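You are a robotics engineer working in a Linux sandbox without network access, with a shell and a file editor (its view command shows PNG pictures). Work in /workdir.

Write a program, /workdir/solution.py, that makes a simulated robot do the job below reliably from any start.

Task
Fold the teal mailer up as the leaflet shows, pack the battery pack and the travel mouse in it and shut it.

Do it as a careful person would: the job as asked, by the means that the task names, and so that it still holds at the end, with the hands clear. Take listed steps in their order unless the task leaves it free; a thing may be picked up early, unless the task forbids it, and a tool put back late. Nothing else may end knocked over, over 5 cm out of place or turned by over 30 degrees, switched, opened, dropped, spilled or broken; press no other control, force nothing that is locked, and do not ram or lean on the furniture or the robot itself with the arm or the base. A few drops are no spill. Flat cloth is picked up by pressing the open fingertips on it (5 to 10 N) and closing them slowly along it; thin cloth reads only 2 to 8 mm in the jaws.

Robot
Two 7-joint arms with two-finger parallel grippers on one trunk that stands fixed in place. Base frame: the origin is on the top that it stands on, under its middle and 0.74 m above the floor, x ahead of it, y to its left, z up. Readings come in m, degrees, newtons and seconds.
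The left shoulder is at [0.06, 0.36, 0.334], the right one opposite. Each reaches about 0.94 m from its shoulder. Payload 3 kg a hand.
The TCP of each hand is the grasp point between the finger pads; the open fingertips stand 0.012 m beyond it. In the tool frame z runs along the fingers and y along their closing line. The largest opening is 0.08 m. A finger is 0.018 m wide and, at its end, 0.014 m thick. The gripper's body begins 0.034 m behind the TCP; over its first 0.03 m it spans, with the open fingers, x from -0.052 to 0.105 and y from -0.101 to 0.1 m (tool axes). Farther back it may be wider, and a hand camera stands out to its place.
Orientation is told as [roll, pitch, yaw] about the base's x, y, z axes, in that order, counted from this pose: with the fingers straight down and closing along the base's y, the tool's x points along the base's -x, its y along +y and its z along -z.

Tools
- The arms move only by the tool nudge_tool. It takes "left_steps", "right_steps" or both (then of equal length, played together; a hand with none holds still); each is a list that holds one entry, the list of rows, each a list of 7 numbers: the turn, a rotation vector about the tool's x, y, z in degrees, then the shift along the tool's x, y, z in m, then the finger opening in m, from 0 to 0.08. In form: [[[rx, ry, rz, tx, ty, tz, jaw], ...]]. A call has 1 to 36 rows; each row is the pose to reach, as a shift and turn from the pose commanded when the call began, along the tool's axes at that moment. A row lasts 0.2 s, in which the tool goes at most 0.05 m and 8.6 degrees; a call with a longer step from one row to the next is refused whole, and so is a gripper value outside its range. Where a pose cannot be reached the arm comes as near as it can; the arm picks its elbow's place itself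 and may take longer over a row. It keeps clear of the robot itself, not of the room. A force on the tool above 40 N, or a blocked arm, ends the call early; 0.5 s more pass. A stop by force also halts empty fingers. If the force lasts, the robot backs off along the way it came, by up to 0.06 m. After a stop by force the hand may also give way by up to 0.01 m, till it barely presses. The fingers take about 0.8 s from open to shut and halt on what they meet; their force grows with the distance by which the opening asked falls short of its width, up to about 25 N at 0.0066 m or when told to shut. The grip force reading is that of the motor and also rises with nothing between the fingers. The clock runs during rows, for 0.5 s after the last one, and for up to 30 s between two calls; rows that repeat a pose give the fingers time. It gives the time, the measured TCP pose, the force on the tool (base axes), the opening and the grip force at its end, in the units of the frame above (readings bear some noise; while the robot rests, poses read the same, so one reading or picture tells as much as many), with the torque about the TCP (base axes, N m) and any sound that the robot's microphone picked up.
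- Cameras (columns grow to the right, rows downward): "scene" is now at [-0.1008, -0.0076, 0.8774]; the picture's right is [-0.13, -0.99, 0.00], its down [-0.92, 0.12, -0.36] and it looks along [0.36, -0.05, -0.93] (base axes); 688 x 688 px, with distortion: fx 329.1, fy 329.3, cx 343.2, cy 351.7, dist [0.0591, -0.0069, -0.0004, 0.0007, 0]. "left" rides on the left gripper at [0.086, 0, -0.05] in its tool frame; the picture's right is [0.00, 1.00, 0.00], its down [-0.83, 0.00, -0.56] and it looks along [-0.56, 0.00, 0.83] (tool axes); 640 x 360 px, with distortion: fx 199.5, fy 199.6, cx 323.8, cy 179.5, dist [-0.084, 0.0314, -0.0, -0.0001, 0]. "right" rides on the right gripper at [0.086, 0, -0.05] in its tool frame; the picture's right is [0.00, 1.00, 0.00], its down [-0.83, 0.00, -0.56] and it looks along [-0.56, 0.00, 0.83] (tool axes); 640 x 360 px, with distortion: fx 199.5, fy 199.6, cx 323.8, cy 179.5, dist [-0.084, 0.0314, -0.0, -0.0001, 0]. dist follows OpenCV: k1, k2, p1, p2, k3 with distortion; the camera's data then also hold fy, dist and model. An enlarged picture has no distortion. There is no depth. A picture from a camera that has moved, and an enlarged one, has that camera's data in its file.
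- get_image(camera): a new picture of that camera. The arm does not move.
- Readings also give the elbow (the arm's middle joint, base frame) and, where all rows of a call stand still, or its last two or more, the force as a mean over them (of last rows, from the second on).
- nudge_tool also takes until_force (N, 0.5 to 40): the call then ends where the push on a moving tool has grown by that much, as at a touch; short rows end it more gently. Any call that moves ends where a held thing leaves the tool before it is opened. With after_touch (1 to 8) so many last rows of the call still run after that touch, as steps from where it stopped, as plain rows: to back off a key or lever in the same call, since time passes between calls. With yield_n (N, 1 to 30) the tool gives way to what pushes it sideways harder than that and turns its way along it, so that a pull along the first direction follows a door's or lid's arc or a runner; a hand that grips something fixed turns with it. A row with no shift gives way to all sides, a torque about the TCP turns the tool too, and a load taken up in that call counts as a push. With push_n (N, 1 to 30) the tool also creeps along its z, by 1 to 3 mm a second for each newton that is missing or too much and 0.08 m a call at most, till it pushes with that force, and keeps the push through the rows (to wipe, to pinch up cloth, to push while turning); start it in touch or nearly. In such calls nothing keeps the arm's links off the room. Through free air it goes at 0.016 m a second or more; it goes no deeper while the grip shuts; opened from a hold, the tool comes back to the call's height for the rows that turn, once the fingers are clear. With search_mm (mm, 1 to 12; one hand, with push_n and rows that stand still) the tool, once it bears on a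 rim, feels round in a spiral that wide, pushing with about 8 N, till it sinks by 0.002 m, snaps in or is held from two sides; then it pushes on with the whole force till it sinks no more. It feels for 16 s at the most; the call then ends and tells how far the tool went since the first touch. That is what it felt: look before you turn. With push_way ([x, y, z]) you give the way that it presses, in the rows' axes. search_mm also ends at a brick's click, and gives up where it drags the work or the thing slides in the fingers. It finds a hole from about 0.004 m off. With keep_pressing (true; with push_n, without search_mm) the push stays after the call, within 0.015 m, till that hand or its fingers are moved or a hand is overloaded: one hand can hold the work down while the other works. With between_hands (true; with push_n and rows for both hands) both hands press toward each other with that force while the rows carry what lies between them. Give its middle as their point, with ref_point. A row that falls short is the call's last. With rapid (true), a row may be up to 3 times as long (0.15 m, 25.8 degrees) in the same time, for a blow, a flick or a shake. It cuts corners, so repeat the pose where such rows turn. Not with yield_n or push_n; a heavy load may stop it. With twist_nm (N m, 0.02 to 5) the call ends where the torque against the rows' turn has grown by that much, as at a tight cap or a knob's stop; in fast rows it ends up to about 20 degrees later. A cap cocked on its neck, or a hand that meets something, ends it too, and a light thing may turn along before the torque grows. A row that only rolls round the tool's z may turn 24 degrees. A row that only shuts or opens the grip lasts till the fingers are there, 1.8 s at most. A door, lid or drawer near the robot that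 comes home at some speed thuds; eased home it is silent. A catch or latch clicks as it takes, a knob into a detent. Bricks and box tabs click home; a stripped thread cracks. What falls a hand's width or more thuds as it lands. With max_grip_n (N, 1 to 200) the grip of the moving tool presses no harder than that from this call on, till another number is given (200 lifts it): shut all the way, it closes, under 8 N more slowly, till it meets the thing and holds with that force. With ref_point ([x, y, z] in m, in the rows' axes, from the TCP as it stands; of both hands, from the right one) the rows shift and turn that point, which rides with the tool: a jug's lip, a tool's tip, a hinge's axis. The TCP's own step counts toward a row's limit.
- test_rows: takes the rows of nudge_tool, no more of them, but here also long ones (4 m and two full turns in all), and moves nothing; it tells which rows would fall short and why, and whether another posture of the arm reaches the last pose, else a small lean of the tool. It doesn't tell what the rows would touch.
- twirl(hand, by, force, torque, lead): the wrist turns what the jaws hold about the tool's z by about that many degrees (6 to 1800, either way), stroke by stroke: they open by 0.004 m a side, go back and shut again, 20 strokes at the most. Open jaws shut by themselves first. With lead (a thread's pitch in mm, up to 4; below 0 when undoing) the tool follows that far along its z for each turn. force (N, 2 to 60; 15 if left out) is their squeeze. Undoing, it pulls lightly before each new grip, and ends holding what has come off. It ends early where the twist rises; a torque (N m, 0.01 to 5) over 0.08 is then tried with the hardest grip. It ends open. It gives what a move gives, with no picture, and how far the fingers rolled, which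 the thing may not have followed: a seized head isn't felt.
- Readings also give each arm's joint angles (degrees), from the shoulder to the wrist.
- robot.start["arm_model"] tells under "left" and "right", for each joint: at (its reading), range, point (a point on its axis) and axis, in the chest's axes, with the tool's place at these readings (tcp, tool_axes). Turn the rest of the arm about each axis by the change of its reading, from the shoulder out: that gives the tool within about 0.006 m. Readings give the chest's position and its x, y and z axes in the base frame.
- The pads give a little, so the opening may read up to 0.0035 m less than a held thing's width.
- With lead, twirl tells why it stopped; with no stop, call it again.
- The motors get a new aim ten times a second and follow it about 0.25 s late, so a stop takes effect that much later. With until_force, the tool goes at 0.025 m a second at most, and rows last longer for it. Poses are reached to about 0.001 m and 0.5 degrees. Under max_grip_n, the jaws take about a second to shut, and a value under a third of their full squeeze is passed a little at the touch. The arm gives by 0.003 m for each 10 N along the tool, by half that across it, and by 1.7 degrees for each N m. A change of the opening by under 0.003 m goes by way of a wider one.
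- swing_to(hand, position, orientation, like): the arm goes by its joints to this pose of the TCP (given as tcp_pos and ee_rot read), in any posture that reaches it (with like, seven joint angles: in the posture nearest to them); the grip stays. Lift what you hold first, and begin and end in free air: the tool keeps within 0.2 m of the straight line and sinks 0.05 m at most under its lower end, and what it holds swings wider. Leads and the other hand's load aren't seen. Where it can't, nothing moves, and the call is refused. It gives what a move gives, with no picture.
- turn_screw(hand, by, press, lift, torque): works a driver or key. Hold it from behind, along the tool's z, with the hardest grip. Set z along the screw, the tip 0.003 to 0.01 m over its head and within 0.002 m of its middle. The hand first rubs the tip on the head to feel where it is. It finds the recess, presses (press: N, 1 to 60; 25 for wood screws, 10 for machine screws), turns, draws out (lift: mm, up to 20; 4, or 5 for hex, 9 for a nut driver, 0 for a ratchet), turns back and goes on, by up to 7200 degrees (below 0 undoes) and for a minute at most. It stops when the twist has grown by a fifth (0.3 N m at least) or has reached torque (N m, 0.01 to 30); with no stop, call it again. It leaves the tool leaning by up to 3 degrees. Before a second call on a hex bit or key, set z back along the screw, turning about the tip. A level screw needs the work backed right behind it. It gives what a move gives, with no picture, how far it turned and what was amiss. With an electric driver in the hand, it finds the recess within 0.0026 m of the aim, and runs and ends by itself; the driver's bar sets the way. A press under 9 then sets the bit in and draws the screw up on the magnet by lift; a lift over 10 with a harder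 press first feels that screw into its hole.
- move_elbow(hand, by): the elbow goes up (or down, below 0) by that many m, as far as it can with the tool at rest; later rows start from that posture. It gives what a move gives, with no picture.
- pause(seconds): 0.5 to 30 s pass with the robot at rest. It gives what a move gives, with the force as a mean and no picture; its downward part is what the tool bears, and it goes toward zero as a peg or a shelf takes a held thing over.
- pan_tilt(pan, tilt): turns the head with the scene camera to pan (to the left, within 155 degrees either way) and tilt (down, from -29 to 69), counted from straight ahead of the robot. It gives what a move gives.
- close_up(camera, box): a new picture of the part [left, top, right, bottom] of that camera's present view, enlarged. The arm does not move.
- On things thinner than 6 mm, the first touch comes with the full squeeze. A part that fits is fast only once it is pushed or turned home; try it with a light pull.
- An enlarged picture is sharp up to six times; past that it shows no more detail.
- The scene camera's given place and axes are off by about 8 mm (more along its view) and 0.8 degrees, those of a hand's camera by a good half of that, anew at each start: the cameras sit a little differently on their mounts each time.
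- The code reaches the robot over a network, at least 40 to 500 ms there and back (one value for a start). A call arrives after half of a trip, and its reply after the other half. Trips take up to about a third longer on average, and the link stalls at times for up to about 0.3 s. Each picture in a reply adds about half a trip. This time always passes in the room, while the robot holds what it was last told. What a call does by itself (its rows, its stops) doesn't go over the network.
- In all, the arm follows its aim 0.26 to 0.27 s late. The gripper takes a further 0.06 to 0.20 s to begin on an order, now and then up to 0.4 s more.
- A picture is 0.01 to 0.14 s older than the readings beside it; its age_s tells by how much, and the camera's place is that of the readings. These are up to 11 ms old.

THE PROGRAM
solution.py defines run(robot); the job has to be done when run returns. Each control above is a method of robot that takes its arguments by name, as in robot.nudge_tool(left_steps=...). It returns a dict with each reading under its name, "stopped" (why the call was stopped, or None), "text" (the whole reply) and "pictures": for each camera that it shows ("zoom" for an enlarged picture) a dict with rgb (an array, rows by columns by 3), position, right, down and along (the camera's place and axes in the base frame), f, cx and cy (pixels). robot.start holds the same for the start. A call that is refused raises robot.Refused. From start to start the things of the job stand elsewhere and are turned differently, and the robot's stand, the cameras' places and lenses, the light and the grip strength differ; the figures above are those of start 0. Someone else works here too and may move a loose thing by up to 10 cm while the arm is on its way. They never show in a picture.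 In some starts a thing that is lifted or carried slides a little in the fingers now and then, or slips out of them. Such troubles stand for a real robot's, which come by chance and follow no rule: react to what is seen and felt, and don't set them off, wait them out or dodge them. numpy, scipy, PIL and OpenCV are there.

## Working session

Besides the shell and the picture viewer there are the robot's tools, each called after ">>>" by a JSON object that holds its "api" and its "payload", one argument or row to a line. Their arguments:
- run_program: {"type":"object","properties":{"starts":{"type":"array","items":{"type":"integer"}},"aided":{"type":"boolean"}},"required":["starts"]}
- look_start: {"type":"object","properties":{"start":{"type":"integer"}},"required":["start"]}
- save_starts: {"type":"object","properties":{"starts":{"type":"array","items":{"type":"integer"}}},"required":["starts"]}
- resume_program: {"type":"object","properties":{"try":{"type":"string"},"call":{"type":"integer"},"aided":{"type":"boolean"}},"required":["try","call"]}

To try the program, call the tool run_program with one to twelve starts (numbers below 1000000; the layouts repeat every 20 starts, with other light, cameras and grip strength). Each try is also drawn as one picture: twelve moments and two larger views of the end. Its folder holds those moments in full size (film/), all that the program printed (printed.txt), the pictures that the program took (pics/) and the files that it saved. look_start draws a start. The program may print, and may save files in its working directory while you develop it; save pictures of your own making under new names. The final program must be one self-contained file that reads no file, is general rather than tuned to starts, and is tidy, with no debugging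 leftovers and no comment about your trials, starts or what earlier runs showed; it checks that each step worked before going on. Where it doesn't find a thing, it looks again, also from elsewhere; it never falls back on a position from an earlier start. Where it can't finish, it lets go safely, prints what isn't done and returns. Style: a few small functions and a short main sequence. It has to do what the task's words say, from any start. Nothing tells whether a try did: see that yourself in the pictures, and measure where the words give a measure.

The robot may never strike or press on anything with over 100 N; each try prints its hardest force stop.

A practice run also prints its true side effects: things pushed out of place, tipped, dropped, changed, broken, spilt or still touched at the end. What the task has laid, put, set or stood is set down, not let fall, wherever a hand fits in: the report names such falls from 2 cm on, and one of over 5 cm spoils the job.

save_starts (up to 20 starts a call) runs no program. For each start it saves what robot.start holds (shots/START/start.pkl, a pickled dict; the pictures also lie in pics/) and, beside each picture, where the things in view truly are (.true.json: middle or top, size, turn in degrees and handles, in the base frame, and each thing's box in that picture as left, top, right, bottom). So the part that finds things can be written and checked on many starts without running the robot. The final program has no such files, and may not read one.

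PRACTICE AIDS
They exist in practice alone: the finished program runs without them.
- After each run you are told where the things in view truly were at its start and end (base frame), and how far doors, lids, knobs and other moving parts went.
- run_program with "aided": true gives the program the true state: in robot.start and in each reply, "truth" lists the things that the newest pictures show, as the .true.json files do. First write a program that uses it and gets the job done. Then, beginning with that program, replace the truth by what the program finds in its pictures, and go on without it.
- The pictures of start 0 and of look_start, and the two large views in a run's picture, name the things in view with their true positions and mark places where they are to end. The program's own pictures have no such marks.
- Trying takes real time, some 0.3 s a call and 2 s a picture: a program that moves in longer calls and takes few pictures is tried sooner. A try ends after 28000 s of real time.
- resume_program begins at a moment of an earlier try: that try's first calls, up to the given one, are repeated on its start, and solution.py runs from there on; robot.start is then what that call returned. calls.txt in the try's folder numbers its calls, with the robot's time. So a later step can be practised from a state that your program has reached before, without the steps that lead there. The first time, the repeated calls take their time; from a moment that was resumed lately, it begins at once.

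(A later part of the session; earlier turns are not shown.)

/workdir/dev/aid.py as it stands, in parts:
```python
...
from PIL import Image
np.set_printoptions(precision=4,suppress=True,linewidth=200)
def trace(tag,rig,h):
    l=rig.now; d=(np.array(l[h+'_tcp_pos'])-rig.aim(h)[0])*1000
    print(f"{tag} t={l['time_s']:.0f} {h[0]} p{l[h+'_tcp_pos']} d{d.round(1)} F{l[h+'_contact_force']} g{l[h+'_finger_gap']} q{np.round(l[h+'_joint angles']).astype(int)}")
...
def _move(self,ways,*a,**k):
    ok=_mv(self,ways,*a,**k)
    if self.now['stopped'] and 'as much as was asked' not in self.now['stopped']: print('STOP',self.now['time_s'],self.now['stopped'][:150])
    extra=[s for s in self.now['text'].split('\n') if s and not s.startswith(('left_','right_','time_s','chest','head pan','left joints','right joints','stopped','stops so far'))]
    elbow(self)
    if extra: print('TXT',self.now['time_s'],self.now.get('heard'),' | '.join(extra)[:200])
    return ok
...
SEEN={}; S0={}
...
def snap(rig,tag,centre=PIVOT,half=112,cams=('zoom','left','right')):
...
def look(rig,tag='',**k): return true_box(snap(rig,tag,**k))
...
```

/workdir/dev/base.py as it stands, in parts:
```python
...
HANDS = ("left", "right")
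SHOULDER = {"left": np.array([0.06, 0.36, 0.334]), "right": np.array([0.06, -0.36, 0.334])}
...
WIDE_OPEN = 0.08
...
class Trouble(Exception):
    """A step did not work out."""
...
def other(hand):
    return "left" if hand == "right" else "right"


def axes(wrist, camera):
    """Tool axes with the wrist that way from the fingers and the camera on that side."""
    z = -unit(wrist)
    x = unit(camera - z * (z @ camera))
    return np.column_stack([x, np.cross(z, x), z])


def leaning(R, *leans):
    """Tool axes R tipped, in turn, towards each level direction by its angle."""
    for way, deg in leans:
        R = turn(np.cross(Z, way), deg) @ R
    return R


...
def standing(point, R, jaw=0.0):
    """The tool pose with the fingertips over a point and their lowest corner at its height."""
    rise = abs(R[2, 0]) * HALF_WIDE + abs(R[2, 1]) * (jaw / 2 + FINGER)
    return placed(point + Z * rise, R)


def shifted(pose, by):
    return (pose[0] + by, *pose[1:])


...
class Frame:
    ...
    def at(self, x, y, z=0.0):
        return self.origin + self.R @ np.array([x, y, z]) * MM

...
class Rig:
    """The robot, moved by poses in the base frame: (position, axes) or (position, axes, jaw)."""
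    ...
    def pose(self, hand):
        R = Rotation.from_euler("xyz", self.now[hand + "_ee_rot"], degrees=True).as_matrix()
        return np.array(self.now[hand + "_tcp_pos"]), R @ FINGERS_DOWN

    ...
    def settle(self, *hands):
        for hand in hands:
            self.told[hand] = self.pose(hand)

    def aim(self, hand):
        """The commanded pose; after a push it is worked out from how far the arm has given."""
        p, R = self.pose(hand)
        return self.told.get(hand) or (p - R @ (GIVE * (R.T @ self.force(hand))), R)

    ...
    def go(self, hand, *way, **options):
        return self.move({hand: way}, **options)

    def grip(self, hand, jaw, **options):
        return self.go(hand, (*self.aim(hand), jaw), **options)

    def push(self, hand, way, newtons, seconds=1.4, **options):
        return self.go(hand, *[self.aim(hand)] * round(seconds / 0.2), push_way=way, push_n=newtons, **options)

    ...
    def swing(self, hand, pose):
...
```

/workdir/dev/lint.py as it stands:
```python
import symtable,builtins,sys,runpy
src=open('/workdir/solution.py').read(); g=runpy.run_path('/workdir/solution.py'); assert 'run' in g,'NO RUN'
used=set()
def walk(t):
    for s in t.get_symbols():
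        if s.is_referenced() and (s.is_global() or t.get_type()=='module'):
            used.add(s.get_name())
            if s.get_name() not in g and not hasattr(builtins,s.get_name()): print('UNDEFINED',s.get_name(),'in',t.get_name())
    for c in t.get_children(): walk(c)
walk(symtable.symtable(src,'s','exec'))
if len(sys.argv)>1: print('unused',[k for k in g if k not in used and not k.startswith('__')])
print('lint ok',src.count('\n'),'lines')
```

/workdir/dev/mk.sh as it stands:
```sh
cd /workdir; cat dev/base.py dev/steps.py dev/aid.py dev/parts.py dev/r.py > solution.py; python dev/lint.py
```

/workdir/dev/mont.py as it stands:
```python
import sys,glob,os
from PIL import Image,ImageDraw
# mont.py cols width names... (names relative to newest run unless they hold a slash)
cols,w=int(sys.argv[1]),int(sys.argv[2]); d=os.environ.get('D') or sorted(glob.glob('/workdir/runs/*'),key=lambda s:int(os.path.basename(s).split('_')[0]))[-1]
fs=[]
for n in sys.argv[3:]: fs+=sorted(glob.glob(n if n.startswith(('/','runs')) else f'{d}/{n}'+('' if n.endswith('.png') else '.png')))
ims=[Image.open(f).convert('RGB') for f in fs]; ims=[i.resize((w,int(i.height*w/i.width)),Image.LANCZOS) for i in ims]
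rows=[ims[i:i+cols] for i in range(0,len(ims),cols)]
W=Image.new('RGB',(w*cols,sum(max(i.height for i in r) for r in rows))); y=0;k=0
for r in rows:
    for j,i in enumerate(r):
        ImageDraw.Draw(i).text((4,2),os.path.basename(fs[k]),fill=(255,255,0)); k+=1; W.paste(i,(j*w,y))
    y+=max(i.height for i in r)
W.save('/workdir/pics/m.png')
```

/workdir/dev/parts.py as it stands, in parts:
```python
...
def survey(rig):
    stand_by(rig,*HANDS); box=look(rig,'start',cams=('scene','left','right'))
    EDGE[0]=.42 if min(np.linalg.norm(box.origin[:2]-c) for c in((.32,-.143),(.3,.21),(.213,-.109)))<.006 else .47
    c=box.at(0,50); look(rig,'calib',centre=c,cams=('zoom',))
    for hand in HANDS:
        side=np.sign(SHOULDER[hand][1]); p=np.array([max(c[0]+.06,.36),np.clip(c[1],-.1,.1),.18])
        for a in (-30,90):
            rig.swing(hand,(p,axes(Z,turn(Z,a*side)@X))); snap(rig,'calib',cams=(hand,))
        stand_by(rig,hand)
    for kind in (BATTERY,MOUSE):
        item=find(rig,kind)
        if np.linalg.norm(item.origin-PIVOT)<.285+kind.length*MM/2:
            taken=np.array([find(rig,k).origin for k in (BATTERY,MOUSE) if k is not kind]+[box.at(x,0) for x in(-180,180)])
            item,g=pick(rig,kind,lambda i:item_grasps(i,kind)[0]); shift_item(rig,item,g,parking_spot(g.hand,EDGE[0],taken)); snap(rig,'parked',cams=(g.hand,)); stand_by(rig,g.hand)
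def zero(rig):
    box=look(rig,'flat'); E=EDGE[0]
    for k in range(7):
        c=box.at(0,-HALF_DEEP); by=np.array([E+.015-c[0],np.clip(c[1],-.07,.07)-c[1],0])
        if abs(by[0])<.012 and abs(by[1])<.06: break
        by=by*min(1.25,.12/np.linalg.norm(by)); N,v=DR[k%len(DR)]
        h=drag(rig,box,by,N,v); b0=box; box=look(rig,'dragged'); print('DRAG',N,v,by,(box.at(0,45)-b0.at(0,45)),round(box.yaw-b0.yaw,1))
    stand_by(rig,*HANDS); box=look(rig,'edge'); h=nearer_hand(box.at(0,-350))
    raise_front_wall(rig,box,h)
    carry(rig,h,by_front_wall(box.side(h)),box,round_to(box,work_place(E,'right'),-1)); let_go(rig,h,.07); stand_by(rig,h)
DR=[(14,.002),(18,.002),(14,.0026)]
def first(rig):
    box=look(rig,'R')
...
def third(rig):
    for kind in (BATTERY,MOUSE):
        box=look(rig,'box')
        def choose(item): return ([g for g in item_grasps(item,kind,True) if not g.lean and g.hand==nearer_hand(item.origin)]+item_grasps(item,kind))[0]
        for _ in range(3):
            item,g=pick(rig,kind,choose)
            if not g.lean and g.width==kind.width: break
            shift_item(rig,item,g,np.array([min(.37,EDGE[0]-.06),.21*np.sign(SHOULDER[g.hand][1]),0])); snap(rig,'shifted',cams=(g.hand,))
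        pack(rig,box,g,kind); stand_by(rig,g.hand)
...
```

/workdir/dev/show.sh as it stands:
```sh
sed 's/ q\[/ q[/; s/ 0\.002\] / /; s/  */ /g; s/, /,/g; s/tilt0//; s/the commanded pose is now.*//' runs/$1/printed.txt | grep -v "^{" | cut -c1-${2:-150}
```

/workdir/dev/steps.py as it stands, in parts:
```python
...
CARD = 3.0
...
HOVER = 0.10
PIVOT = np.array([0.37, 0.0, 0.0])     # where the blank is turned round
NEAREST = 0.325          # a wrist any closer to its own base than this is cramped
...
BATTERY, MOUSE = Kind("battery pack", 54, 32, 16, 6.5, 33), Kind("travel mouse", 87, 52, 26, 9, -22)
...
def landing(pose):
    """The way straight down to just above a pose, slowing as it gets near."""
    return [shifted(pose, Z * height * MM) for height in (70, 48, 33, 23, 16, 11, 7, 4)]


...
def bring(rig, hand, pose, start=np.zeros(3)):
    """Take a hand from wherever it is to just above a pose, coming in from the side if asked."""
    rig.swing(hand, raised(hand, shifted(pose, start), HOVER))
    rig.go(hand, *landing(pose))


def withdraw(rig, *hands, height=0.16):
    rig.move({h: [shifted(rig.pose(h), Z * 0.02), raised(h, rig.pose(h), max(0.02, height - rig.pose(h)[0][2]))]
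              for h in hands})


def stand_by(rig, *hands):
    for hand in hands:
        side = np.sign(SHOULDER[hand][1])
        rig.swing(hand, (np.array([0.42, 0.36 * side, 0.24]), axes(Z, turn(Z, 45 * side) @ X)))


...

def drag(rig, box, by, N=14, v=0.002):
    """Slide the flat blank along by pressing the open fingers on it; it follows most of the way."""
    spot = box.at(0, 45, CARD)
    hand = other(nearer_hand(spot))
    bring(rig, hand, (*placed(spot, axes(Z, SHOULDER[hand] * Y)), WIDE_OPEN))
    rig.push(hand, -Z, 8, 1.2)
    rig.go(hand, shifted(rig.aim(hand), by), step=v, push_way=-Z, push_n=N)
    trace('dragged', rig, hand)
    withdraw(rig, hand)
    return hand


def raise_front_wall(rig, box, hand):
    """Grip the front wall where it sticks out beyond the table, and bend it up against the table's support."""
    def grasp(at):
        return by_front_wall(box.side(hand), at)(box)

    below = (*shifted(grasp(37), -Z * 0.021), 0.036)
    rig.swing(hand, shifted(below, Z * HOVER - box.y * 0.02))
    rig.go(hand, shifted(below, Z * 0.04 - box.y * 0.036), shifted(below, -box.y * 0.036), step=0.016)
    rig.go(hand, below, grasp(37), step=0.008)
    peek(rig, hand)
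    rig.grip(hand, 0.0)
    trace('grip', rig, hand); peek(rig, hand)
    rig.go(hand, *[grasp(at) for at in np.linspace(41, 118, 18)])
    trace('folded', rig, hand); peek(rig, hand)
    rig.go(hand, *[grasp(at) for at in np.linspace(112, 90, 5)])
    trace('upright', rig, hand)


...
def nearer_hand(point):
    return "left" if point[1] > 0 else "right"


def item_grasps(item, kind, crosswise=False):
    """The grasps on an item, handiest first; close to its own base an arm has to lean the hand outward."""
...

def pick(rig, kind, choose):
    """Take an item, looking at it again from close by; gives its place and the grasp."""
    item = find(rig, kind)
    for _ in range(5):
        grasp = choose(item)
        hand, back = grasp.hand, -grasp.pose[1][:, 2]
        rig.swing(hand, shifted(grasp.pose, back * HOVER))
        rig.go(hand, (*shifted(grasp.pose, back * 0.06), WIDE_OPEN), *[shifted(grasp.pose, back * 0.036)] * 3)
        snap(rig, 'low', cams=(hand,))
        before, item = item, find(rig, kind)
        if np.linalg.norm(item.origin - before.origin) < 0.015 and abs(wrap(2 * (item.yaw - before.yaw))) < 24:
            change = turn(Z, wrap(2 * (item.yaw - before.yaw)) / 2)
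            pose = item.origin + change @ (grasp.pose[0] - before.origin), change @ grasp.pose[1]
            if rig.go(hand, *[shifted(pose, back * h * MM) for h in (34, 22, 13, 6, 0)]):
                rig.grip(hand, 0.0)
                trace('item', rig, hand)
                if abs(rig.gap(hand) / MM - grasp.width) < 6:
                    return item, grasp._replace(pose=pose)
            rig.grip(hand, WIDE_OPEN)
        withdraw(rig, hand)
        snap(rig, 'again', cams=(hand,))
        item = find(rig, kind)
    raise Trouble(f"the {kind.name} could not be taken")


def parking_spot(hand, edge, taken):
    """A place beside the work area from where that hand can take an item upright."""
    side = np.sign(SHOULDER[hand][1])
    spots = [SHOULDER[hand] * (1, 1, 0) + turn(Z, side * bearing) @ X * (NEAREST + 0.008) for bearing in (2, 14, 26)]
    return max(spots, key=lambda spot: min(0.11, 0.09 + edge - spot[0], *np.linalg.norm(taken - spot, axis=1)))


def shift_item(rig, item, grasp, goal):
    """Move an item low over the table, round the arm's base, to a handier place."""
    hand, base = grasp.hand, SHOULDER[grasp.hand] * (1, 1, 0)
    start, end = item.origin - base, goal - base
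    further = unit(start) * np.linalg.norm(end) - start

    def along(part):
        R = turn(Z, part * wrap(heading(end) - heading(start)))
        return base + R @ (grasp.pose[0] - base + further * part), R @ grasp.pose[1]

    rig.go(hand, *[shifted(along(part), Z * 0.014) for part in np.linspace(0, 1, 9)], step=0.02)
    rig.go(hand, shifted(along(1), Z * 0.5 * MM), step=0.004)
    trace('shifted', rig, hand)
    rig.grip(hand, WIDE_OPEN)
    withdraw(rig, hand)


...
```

```bash
cd /workdir && sh dev/show.sh 067_start3 130 | head -34; sh dev/show.sh 067_start9 130 | sed -n '/== zero/,+8p'; sh dev/show.sh 067_start11 130 | sed -n '/== zero/,+18p'
```

```text
== survey 0.0
 p01 start @[0.29,-0.15,68.0 
 p02 calib @[0.29,-0.15,68.0 
 p03 calib @[0.29,-0.15,68.0 
 p04 calib @[0.29,-0.15,68.0 
 p05 calib @[0.29,-0.15,68.0 
 p06 calib @[0.29,-0.15,68.0 
 p07 low @[0.29,-0.15,68.0 
item t=42 l p[0.1713,0.0927,0.0188] d[ 0.4 0.1 -0.4] F[0.6,-0.4,-0.5] g0.0532 q[ 94 16 -29 163 -70 8 -19]
shifted t=49 l p[0.3924,0.3691,0.0194] d[-0.6 0.9 -0.3] F[-0.2,-0.6,0.0] g0.0532 q[ 41 21 -39 161 -34 5 -49]
STOP 53.6 stopped in row 6 (left hand): the arm was blocked (forearm on something outside); 
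ELBOW 54 [0.0832,0.4115,0.6559] [ 39 -14 -40 164 -46 36 -48]
TXT 53.6 None the left forearm leant on something,up to 96 N | hardest press of base,trunk or arm so far: 56 N
 p08 parked @[0.29,-0.15,68.0 
== zero 57.1
 p09 flat @[0.29,-0.15,68.0 
TXT 64.6 None hardest press of base,trunk or arm so far: 56 N
TXT 66.5 None hardest press of base,trunk or arm so far: 56 N
STOP 72.7 stopped in row 28 (left hand): the force on the tool passed its limit at 40 N (the readings are from after the stop); 
TXT 72.7 None hardest press of base,trunk or arm so far: 56 N
dragged t=73 l p[0.2911,-0.1055,0.0153] d[ 0.1 -0.1 0.2] F[0.5,-0.6,0.7] g0.0801 q[ 63 31 1 131 -1 18 -26]
TXT 74.6 None hardest press of base,trunk or arm so far: 56 N
 p10 dragged @[0.315,-0.133,68.0 
DRAG 14 0.002 [0.0988 0.0682 0. ] [0.0256 0.0169 0. ] -0.1
TXT 79.6 None hardest press of base,trunk or arm so far: 56 N
TXT 81.5 None hardest press of base,trunk or arm so far: 56 N
STOP 84.0 stopped in row 10 (left hand): the force on the tool passed its limit at 40 N (the readings are from after the stop); 
TXT 84.0 None hardest press of base,trunk or arm so far: 56 N
dragged t=84 l p[0.2828,-0.1135,0.0154] d[0. 0. 0.1] F[0.3,0.0,0.3] g0.0801 q[ 63 32 1 130 -2 18 -24]
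TXT 85.9 None hardest press of base,trunk or arm so far: 56 N
 p11 dragged @[0.323,-0.129,68.0 
DRAG 18 0.002 [0.0984 0.0687 0. ] [0.0078 0.0046 0. ] -0.4
TXT 90.8 None hardest press of base,trunk or arm so far: 56 N
TXT 92.7 None hardest press of base,trunk or arm so far: 56 N
== zero 55.7
 p09 flat @[0.257,-0.142,111.0 
STOP 69.4 stopped in row 21 (left hand): the force on the tool passed its limit at 40 N (the readings are from after the stop); 
dragged t=69 l p[0.2505,-0.1496,0.0156] d[ 0. 0.1 -0.1] F[0.2,0.4,-0.2] g0.0802 q[ 68 33 2 126 -3 21 -18]
 p10 dragged @[0.277,-0.138,110.0 
DRAG 14 0.002 [0.1149 0.0346 0. ] [0.0198 0.0045 0. ] -0.2
STOP 78.4 stopped in row 3 (left hand): the force on the tool passed its limit at 40 N (the readings are from after the stop); 
dragged t=78 l p[0.2359,-0.1547,0.0155] d[-0.1 0. 0. ] F[-0.6,0.0,0.0] g0.0802 q[ 71 33 0 126 -1 21 -18]
 p11 dragged @[0.278,-0.139,110.0 
== zero 62.7
 p09 flat @[0.266,-0.035,61.0 
STOP 76.1 stopped in row 9 (left hand): the force on the tool passed its limit at 40 N (the readings are from after the stop); 
dragged t=76 l p[0.2408,-0.0142,0.0154] d[-0. -0.2 0.1] F[-0.2,-1.6,0.3] g0.0798 q[ 58 23 4 150 -12 7 -17]
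 p10 dragged @[0.272,-0.036,60.0 
DRAG 14 0.002 [0.12 0. 0. ] [ 0.0058 -0.0011 0. ] -0.3
STOP 88.4 stopped in row 5 (left hand): the force on the tool passed its limit at 40 N (the readings are from after the stop); 
dragged t=88 l p[0.238,-0.015,0.0153] d[-0.1 0. 0.5] F[-0.6,0.0,1.5] g0.0798 q[ 62 23 1 150 -5 7 -22]
 p11 dragged @[0.274,-0.037,60.0 
DRAG 18 0.002 [0.12 0. 0. ] [ 0.0023 -0.0007 0. ] -0.0
STOP 100.3 stopped in row 2 (left hand): the force on the tool passed its limit at 40 N (the readings are from after the stop); 
dragged t=100 l p[0.2338,-0.0136,0.0153] d[ 0. -0.1 0.2] F[0.2,-0.9,0.5] g0.0798 q[ 64 23 1 151 -3 7 -23]
 p12 dragged @[0.274,-0.037,60.0 
DRAG 14 0.0026 [0.12 0. 0. ] [0. 0. 0.] 0.0
STOP 112.3 stopped in row 4 (left hand): the force on the tool passed its limit at 40 N (the readings are from after the stop); 
dragged t=112 l p[0.2384,-0.0155,0.0153] d[0.1 0.2 0.5] F[0.4,1.0,1.7] g0.0798 q[ 63 23 1 150 -3 7 -24]
 p13 dragged @[0.276,-0.038,60.0 
DRAG 14 0.002 [0.12 0. 0. ] [ 0.002 -0.0004 0. ] -0.2
STOP 124.5 stopped in row 4 (left hand): the force on the tool passed its limit at 40 N (the readings are from after the stop); 
```

```bash
cd /workdir && sh dev/show.sh 065_start16 170 2>/dev/null | head -30; ls runs | grep 065; python dev/mont.py 3 520 runs/067_start9/p18.png runs/067_start9/p19.png runs/067_start9/p20.png runs/067_start15/p16.png runs/067_start15/p17.png runs/067_start3/p10.png
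```

```text
 ([0.213,-0.109,0.002],78.0)
push6 0.006 t=18 l p[0.1761,-0.0908,0.0152] d[-0.1 0.3 1.8] F[-0.5,2.0,6.0] g0.08 q[ 74 27 1 141 -2 12 27]
drag t=24 l p[0.189,-0.0641,0.0152] d[-0.2 0.1 2. ] F[-1.5,0.4,6.6] g0.0796 q[ 72 25 1 145 -2 10 25]
 ([0.218,-0.1,0.002],78.0)
push3 0.006 t=26 l p[0.1889,-0.0636,0.0152] d[-0. 0.1 0.9] F[-0.3,0.4,3.1] g0.0799 q[ 72 25 1 145 -2 10 25]
drag t=32 l p[0.2021,-0.037,0.0154] d[ 0. -0. 0.9] F[0.2,-0.3,2.9] g0.0798 q[ 69 23 1 149 -3 8 22]
 ([0.221,-0.094,0.002],78.0)
push6 0.012 t=34 l p[0.2021,-0.037,0.0154] d[-0.2 -0.1 1.8] F[-1.0,-0.6,6.1] g0.0798 q[ 69 23 1 149 -3 8 22]
drag t=38 l p[0.2159,-0.0107,0.0153] d[-0.2 -0.5 1.7] F[-1.6,-3.1,5.7] g0.0796 q[ 65 22 1 152 -4 6 20]
 ([0.228,-0.082,0.002],79.0)
push3 0.012 t=40 l p[0.2155,-0.0099,0.0151] d[0. 0. 0.9] F[0.2,0.0,3.0] g0.08 q[ 65 22 1 153 -4 6 20]
drag t=43 l p[0.2291,0.016,0.0152] d[-0.1 -0.2 0.7] F[-0.4,-1.2,2.3] g0.0796 q[ 62 21 1 156 -4 4 17]
 ([0.234,-0.072,0.002],79.0)
push10 0.006 t=46 l p[0.2291,0.016,0.0151] d[-0.3 0.2 3.1] F[-1.8,1.1,10.4] g0.0796 q[ 62 21 1 156 -4 4 17]
drag t=51 l p[0.2421,0.0419,0.0152] d[-0.3 -0.4 2.5] F[-1.8,-2.8,8.5] g0.0795 q[ 58 20 0 158 -6 2 14]
 ([0.243,-0.053,0.002],79.0)
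065_start16
```

View /workdir/pics/m.png

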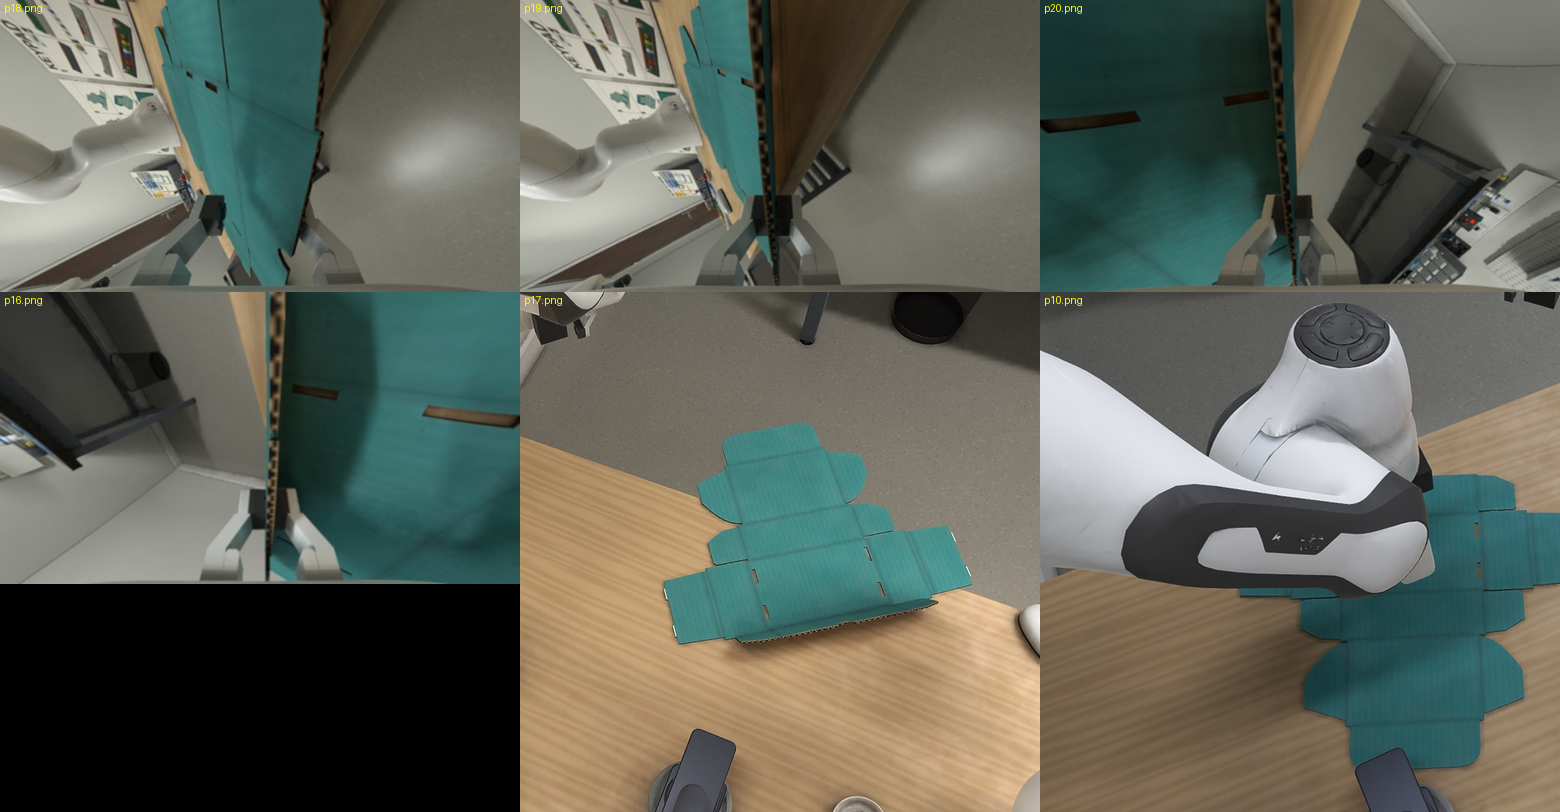

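```bash
cd /workdir
cat > dev/r.py <<'E'
def run(robot):
    rig=Rig(robot); S0.update(robot.start); SEEN.update({t['name']:t for t in robot.start['truth']})
    stand_by(rig,*HANDS); kind=BATTERY
    item,g=pick(rig,kind,lambda i:item_grasps(i,kind)[0])
    hand,base=g.hand,SHOULDER[g.hand]*(1,1,0)
    wd=withdraw
    def w2(rig,hand):
        rig.go(hand,shifted(rig.pose(hand),Z*.03)); trace('up',rig,hand); print(rig.now[hand+'_elbow'])
        rig.now=robot.move_elbow(hand=hand,by=.08); trace('elbow',rig,hand); print(rig.now[hand+'_elbow'],rig.now['stopped'],rig.now['text'][:200]); rig.settle(hand)
        wd(rig,hand); trace('wd',rig,hand); print(rig.now[hand+'_elbow'])
    globals()['withdraw']=w2
    shift_item(rig,item,g,np.array([.386,.291,0])); globals()['withdraw']=wd
    box=look(rig,'flat',cams=('zoom',)); hand='left'
    for lean,jaw,N,v in ((30,.08,10,.002),(30,.08,16,.002),(30,0,12,.002),(30,.08,10,.004),(0,.08,9,.0016),(0,.08,6,.004)):
        R=leaning(axes(Z,-X),(X,lean)); p=(*standing(box.at(0,45,CARD),R),jaw)
        if lean==30 and N==10 and v==.002: bring(rig,hand,p)
        else: rig.go(hand,shifted(rig.pose(hand),Z*.02),shifted(p,Z*.02),*landing(p)[4:])
        rig.push(hand,-Z,6,1.2); a=rig.pose(hand)[0]
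        rig.go(hand,shifted(rig.aim(hand),X*.04),step=v,push_way=-Z,push_n=N); trace('dr',rig,hand); b=rig.pose(hand)[0]
        b0=box; box=look(rig,'d',cams=('left',)); print('DRAG',lean,jaw,N,v,(b-a)[0].round(4),(box.at(0,45)-b0.at(0,45)),round(box.yaw-b0.yaw,1))
E
sh dev/mk.sh
```

```text
lint ok 976 lines
```

>>> {"api": "run_program", "payload": {
  "starts": [3],
  "aided": true
}}

```text
start 3: the program ran to its end; ended at 83 s after 39 calls; force stops 1, the hardest at 40 N; side effects: mailer is still touched; picture: runs/068_start3/film.png
truly, at the start (base frame, m): teal mailer middle [0.29, -0.15, 0.002], turned 68.0 degrees; battery pack middle [0.174, 0.094, 0.008], turned 115.0 degrees; teal mailer inside top [0.286, -0.148, 0.003], turned 68.0 degrees; travel mouse middle [0.305, -0.48, 0.013], turned 96.0 degrees; teal mailer right front ear middle [0.407, -0.078, 0.002], turned to -0.0 degrees (shut 90.0, open 0.0); teal mailer left front ear middle [0.324, -0.284, 0.002], turned to -0.0 degrees (shut 90.0, open 0.0); teal mailer right inner wall middle [0.359, 0.022, 0.002], turned to 0.0 degrees (shut 90.0, open 0.0); teal mailer right wall top middle [0.347, -0.008, 0.002], turned to 0.0 degrees (shut 90.0, open 0.0); teal mailer left inner wall middle [0.22, -0.322, 0.002], turned to 0.0 degrees (shut 90.0, open 0.0); teal mailer right outer wall middle [0.335, -0.038, 0.002], turned to -0.0 degrees (shut 90.0, open 0.0); teal mailer front wall middle [0.367, -0.181, 0.002], turned to 0.0 degrees (shut 90.0, open 0.0); teal mailer left wall top middle [0.232, -0.292, 0.002], turned to 0.0 degrees (shut 90.0, open 0.0); teal mailer left outer wall middle [0.245, -0.262, 0.002], turned to -0.0 degrees (shut 90.0, open 0.0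)
truly, at the end (base frame, m): teal mailer middle [0.434, -0.16, 0.002], turned 68.0 degrees; battery pack middle [0.386, 0.291, 0.008], turned 170.0 degrees; teal mailer inside top [0.43, -0.158, 0.003], turned 68.0 degrees; travel mouse middle [0.305, -0.48, 0.013], turned 96.0 degrees; teal mailer back wall middle [0.356, -0.129, 0.002], turned to 0.0 degrees (shut 90.0, open 0.0); teal mailer front wall middle [0.511, -0.191, 0.002], turned to 0.1 degrees (shut 90.0, open 0.0); teal mailer right outer wall middle [0.478, -0.048, 0.002], turned to 0.0 degrees (shut 90.0, open 0.0); teal mailer right back ear middle [0.398, -0.026, 0.002], turned to 0.1 degrees (shut 90.0, open 0.0); teal mailer left outer wall middle [0.389, -0.272, 0.002], turned to 0.0 degrees (shut 90.0, open 0.0); teal mailer left back ear middle [0.316, -0.233, 0.002], turned to 0.6 degrees (shut 90.0, open 0.0); teal mailer lid middle [0.28, -0.099, 0.002], turned to 0.0 degrees (shut 90.0, open 0.0); teal mailer right wall top middle [0.49, -0.017, 0.002], turned to 0.0 degrees (shut 90.0, open 0.0); teal mailer right front ear middle [0.551, -0.087, 0.002], turned to 0.0 degrees (shut 90.0, open 0.0); teal mailer left front ear middle [0.469, -0.293, 0.002], turned to 0.2 degrees (shut 90.0, open 0.0); teal mailer left wall top middle [0.377, -0.302, 0.002], turned to -0.0 degrees (shut 90.0, open 0.0); teal mailer right lid wing middle [0.317, -0.005, 0.002], turned to 0.0 degrees (shut 90.0, open 0.0)
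truly, parts that move: teal mailer right front ear turns from 90 (shut) to 0 (open) degrees: -0 at the start, -0 to -0 on the way, 0 at the end; teal mailer left front ear turns from 90 (shut) to 0 (open) degrees: -0 at the start, -0 to 0.2 on the way, 0.2 at the end; teal mailer right inner wall turns from 90 (shut) to 0 (open) degrees: 0 at the start, 0 to 0 on the way, 0 at the end; teal mailer right wall top turns from 90 (shut) to 0 (open) degrees: 0 at the start, 0 to 0 on the way, 0 at the end; teal mailer left inner wall turns from 90 (shut) to 0 (open) degrees: 0 at the start, 0 to 0 on the way, 0 at the end; teal mailer right outer wall turns from 90 (shut) to 0 (open) degrees: -0 at the start, -0 to -0 on the way, 0 at the end; teal mailer front wall turns from 90 (shut) to 0 (open) degrees: 0 at the start, 0 to 0.1 on the way, 0.1 at the end; teal mailer left wall top turns from 90 (shut) to 0 (open) degrees: 0 at the start, -0.1 to 0 on the way, -0 at the end
32 q[ 94  16 -29 163 -70   9 -19]
shifted t=24 l p[0.385, 0.287, 0.0194] d[-0.4 -0.7 -0.3] F[-1.4, -0.1, 2.0] g0.0532 q[ 51  20 -36 160 -40   6 -44]
up t=26 l p[0.3846, 0.2865, 0.048] d[-0.5 -0.4 -0.2] F[-0.4, 0.5, 0.0] g0.08 q[ 53  12 -39 162 -41  12 -45]
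[0.1801, 0.2876, 0.634]
elbow t=27 l p[0.3846, 0.2867, 0.0477] d[-0.5 -0.2 -0.5] F[0.2, -0.1, -0.3] g0.08 q[ 53  12 -39 162 -41  12 -45]
[0.1801, 0.2876, 0.634] None time_s: 27.2
left_tcp_pos: [0.3846, 0.2867, 0.0477]
left_ee_rot: [-0.1, 15.9, -100.3]
left_contact_force: [0.2, -0.1, -0.3]
left_ft_torque: [0.01, -0.02, 0.02]
left_finger_gap: 0.08
left_grip_force: 0
STOP 29.2 stopped in row 5 (left hand): the arm was blocked (forearm on something outside); the commanded pose is now the measured one
ELBOW 29 [0.0763, 0.4291, 0.6572] [ 54 -20 -40 164 -45  42 -48]
TXT 29.2 None the left forearm leant on something, up to 15 N
wd t=29 l p[0.3853, 0.286, 0.1601] d[0. 0. 0.] F[1.0, 0.1, 0.4] g0.08 q[ 54 -20 -40 164 -45  42 -48]
[0.0763, 0.4291, 0.6572]
  p02 flat   @[0.29, -0.15, 0.002] 68.0 tilt0
dr t=42 l p[0.2939, -0.1328, 0.018] d[-0.   0.1  2.1] F[-3.2, 0.4, 8.7] g0.0799 q[ 61  39  -2 112  35  52  32]
  p03 d   @[0.321, -0.151, 0.002] 68.0 tilt0
DRAG 30 0.08 10 0.002 0.0397 [ 0.0313 -0.0013  0.    ] -0.0
STOP 48.9 stopped in row 9 (left hand): the force on the tool passed its limit at 40 N (the readings are from after the stop); the commanded pose is now the mea
dr t=49 l p[0.297, -0.1367, 0.0181] d[0.1 0.1 0.1] F[0.3, 0.5, 0.2] g0.08 q[ 60  39  -2 111  34  52  32]
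  p04 d   @[0.332, -0.153, 0.002] 68.0 tilt0
DRAG 30 0.08 16 0.002 0.0119 [ 0.0113 -0.0019  0.    ] -0.2
dr t=58 l p[0.3357, -0.1377, 0.018] d[-0.3 -0.   2.3] F[-5.1, -0.3, 10.2] g0.0 q[ 58  42  -3 105  32  56  31]
  p05 d   @[0.361, -0.155, 0.002] 68.0 tilt0
DRAG 30 0 12 0.002 0.0395 [ 0.0284 -0.0019  0.    ] 0.3
dr t=65 l p[0.3662, -0.1384, 0.0179] d[-0.2  0.1  2.5] F[-4.8, 0.8, 10.8] g0.0799 q[ 55  45  -3 100  30  59  31]
  p06 d   @[0.39, -0.157, 0.002] 68.0 tilt0
DRAG 30 0.08 10 0.004 0.0398 [ 0.0296 -0.0014  0.    ] -0.4
dr t=76 l p[0.3886, -0.1394, 0.0153] d[-0.3 -0.1  2. ] F[-2.2, -0.8, 6.5] g0.0797 q[ 70  40 -12 114  17  28  45]
  p07 d   @[0.415, -0.159, 0.002] 68.0 tilt0
DRAG 0 0.08 9 0.0016 0.0394 [ 0.0245 -0.0024  0.    ] 0.3
dr t=82 l p[0.412, -0.1417, 0.0153] d[-0.4  0.1  2.2] F[-2.8, 0.5, 7.3] g0.0795 q[ 68  42 -12 110  16  30  44]
  p08 d   @[0.434, -0.16, 0.002] 68.0 tilt0
DRAG 0 0.08 6 0.004 0.0399 [ 0.0187 -0.0013  0.    ] 0.2
```

```bash
cd /workdir && grep -c ELBOW runs/064_start13/printed.txt
python - <<'E'
s=open('dev/steps.py').read()
a=s.index("def drag("); b=s.index("def raise_front_wall(")
s=s[:a]+'''def drag(rig, box, by):
    """Slide the flat blank along by pressing trailing fingers on it; it follows most of the way."""
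    spot = box.at(0, 45, CARD)
    hand = other(nearer_hand(spot))
    bring(rig, hand, (*standing(spot, leaning(axes(Z, -X), (X, 30))), WIDE_OPEN))
    rig.push(hand, -Z, 6, 1.2)
    rig.go(hand, shifted(rig.aim(hand), by), step=0.003, push_way=-Z, push_n=10)
    trace('dragged', rig, hand)
    withdraw(rig, hand)
    stand_by(rig, hand)


'''+s[b:]
s=s.replace("PIVOT = np.array([0.37, 0.0, 0.0]) ","PIVOT = np.array([0.37, -0.04, 0.0])")
s=s.replace('''            rig.grip(hand, WIDE_OPEN)
        withdraw(rig, hand)
        snap(rig, 'again', cams=(hand,))''','''        leave_item(rig, hand)
        snap(rig, 'again')''')
s=s.replace('''def pick(rig, kind, choose):''','''def leave_item(rig, hand):
    """Open up and go; the swing keeps the elbow in, which a long straight rise near the base would not."""
    rig.grip(hand, WIDE_OPEN)
    rig.go(hand, shifted(rig.aim(hand), -rig.aim(hand)[1][:, 2] * 0.045))
    stand_by(rig, hand)


def pick(rig, kind, choose):''')
s=s.replace('''    trace('shifted', rig, hand)
    rig.grip(hand, WIDE_OPEN)
    withdraw(rig, hand)''','''    trace('shifted', rig, hand)
    leave_item(rig, hand)''')
s=s.replace("(NEAREST + 0.008) for bearing in (2, 14, 26)]","(NEAREST + 0.008)\n             for bearing in ((-12, 2) if hand == \"left\" else (2, 14, 26))]")
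s=s.replace("np.array([0.42, 0.36 * side, 0.24])","np.array([0.42, 0.34 * side, 0.24])")
open('dev/steps.py','w').write(s)
s=open('dev/parts.py').read()
s=s.replace("snap(rig,'parked',cams=(g.hand,)); stand_by(rig,g.hand)","snap(rig,'parked',centre=np.array([.38,.3*np.sign(SHOULDER[g.hand][1]),0]))")
s=s.replace("snap(rig,'shifted',cams=(g.hand,))","snap(rig,'shifted',centre=np.array([.38,.2*np.sign(SHOULDER[g.hand][1]),0]))")
a=s.index("        by=by*min"); b=s.index("    raise_front_wall(rig,box,h)")
s=s[:a]+'''        by=by*min(1.3,.14/np.linalg.norm(by))
        drag(rig,box,by); b0=box; box=look(rig,'dragged'); print('DRAG',by,(box.at(0,45)-b0.at(0,45)),round(box.yaw-b0.yaw,1))
    else: raise Trouble('drag')
    h=nearer_hand(box.at(0,-350))
'''+s[b:]
s=s.replace("DR=[(14,.002),(18,.002),(14,.0026)]\n","")
s=s.replace("if abs(by[0])<.012 and abs(by[1])<.06: break","if -.03<by[0]<.012 and abs(by[1])<.06: break")
open('dev/parts.py','w').write(s)
s=open('dev/aid.py').read()
s=s.replace("np.set_printoptions","import builtins\ndef print(*a):\n    with open('log.txt','a') as f: builtins.print(*a,file=f)\nnp.set_printoptions")
s=s.replace("    if extra: print(","    extra=[s for s in extra if 'so far' not in s]\n    if extra: print(")
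open('dev/aid.py','w').write(s)
s=open('dev/show.sh').read().replace("runs/$1/printed.txt","$(ls runs/$1/log.txt runs/$1/printed.txt 2>/dev/null)"); open('dev/show.sh','w').write(s)
E
cp dev/r_full.py dev/r.py; sh dev/mk.sh
```

```text
0
lint ok 971 lines
```

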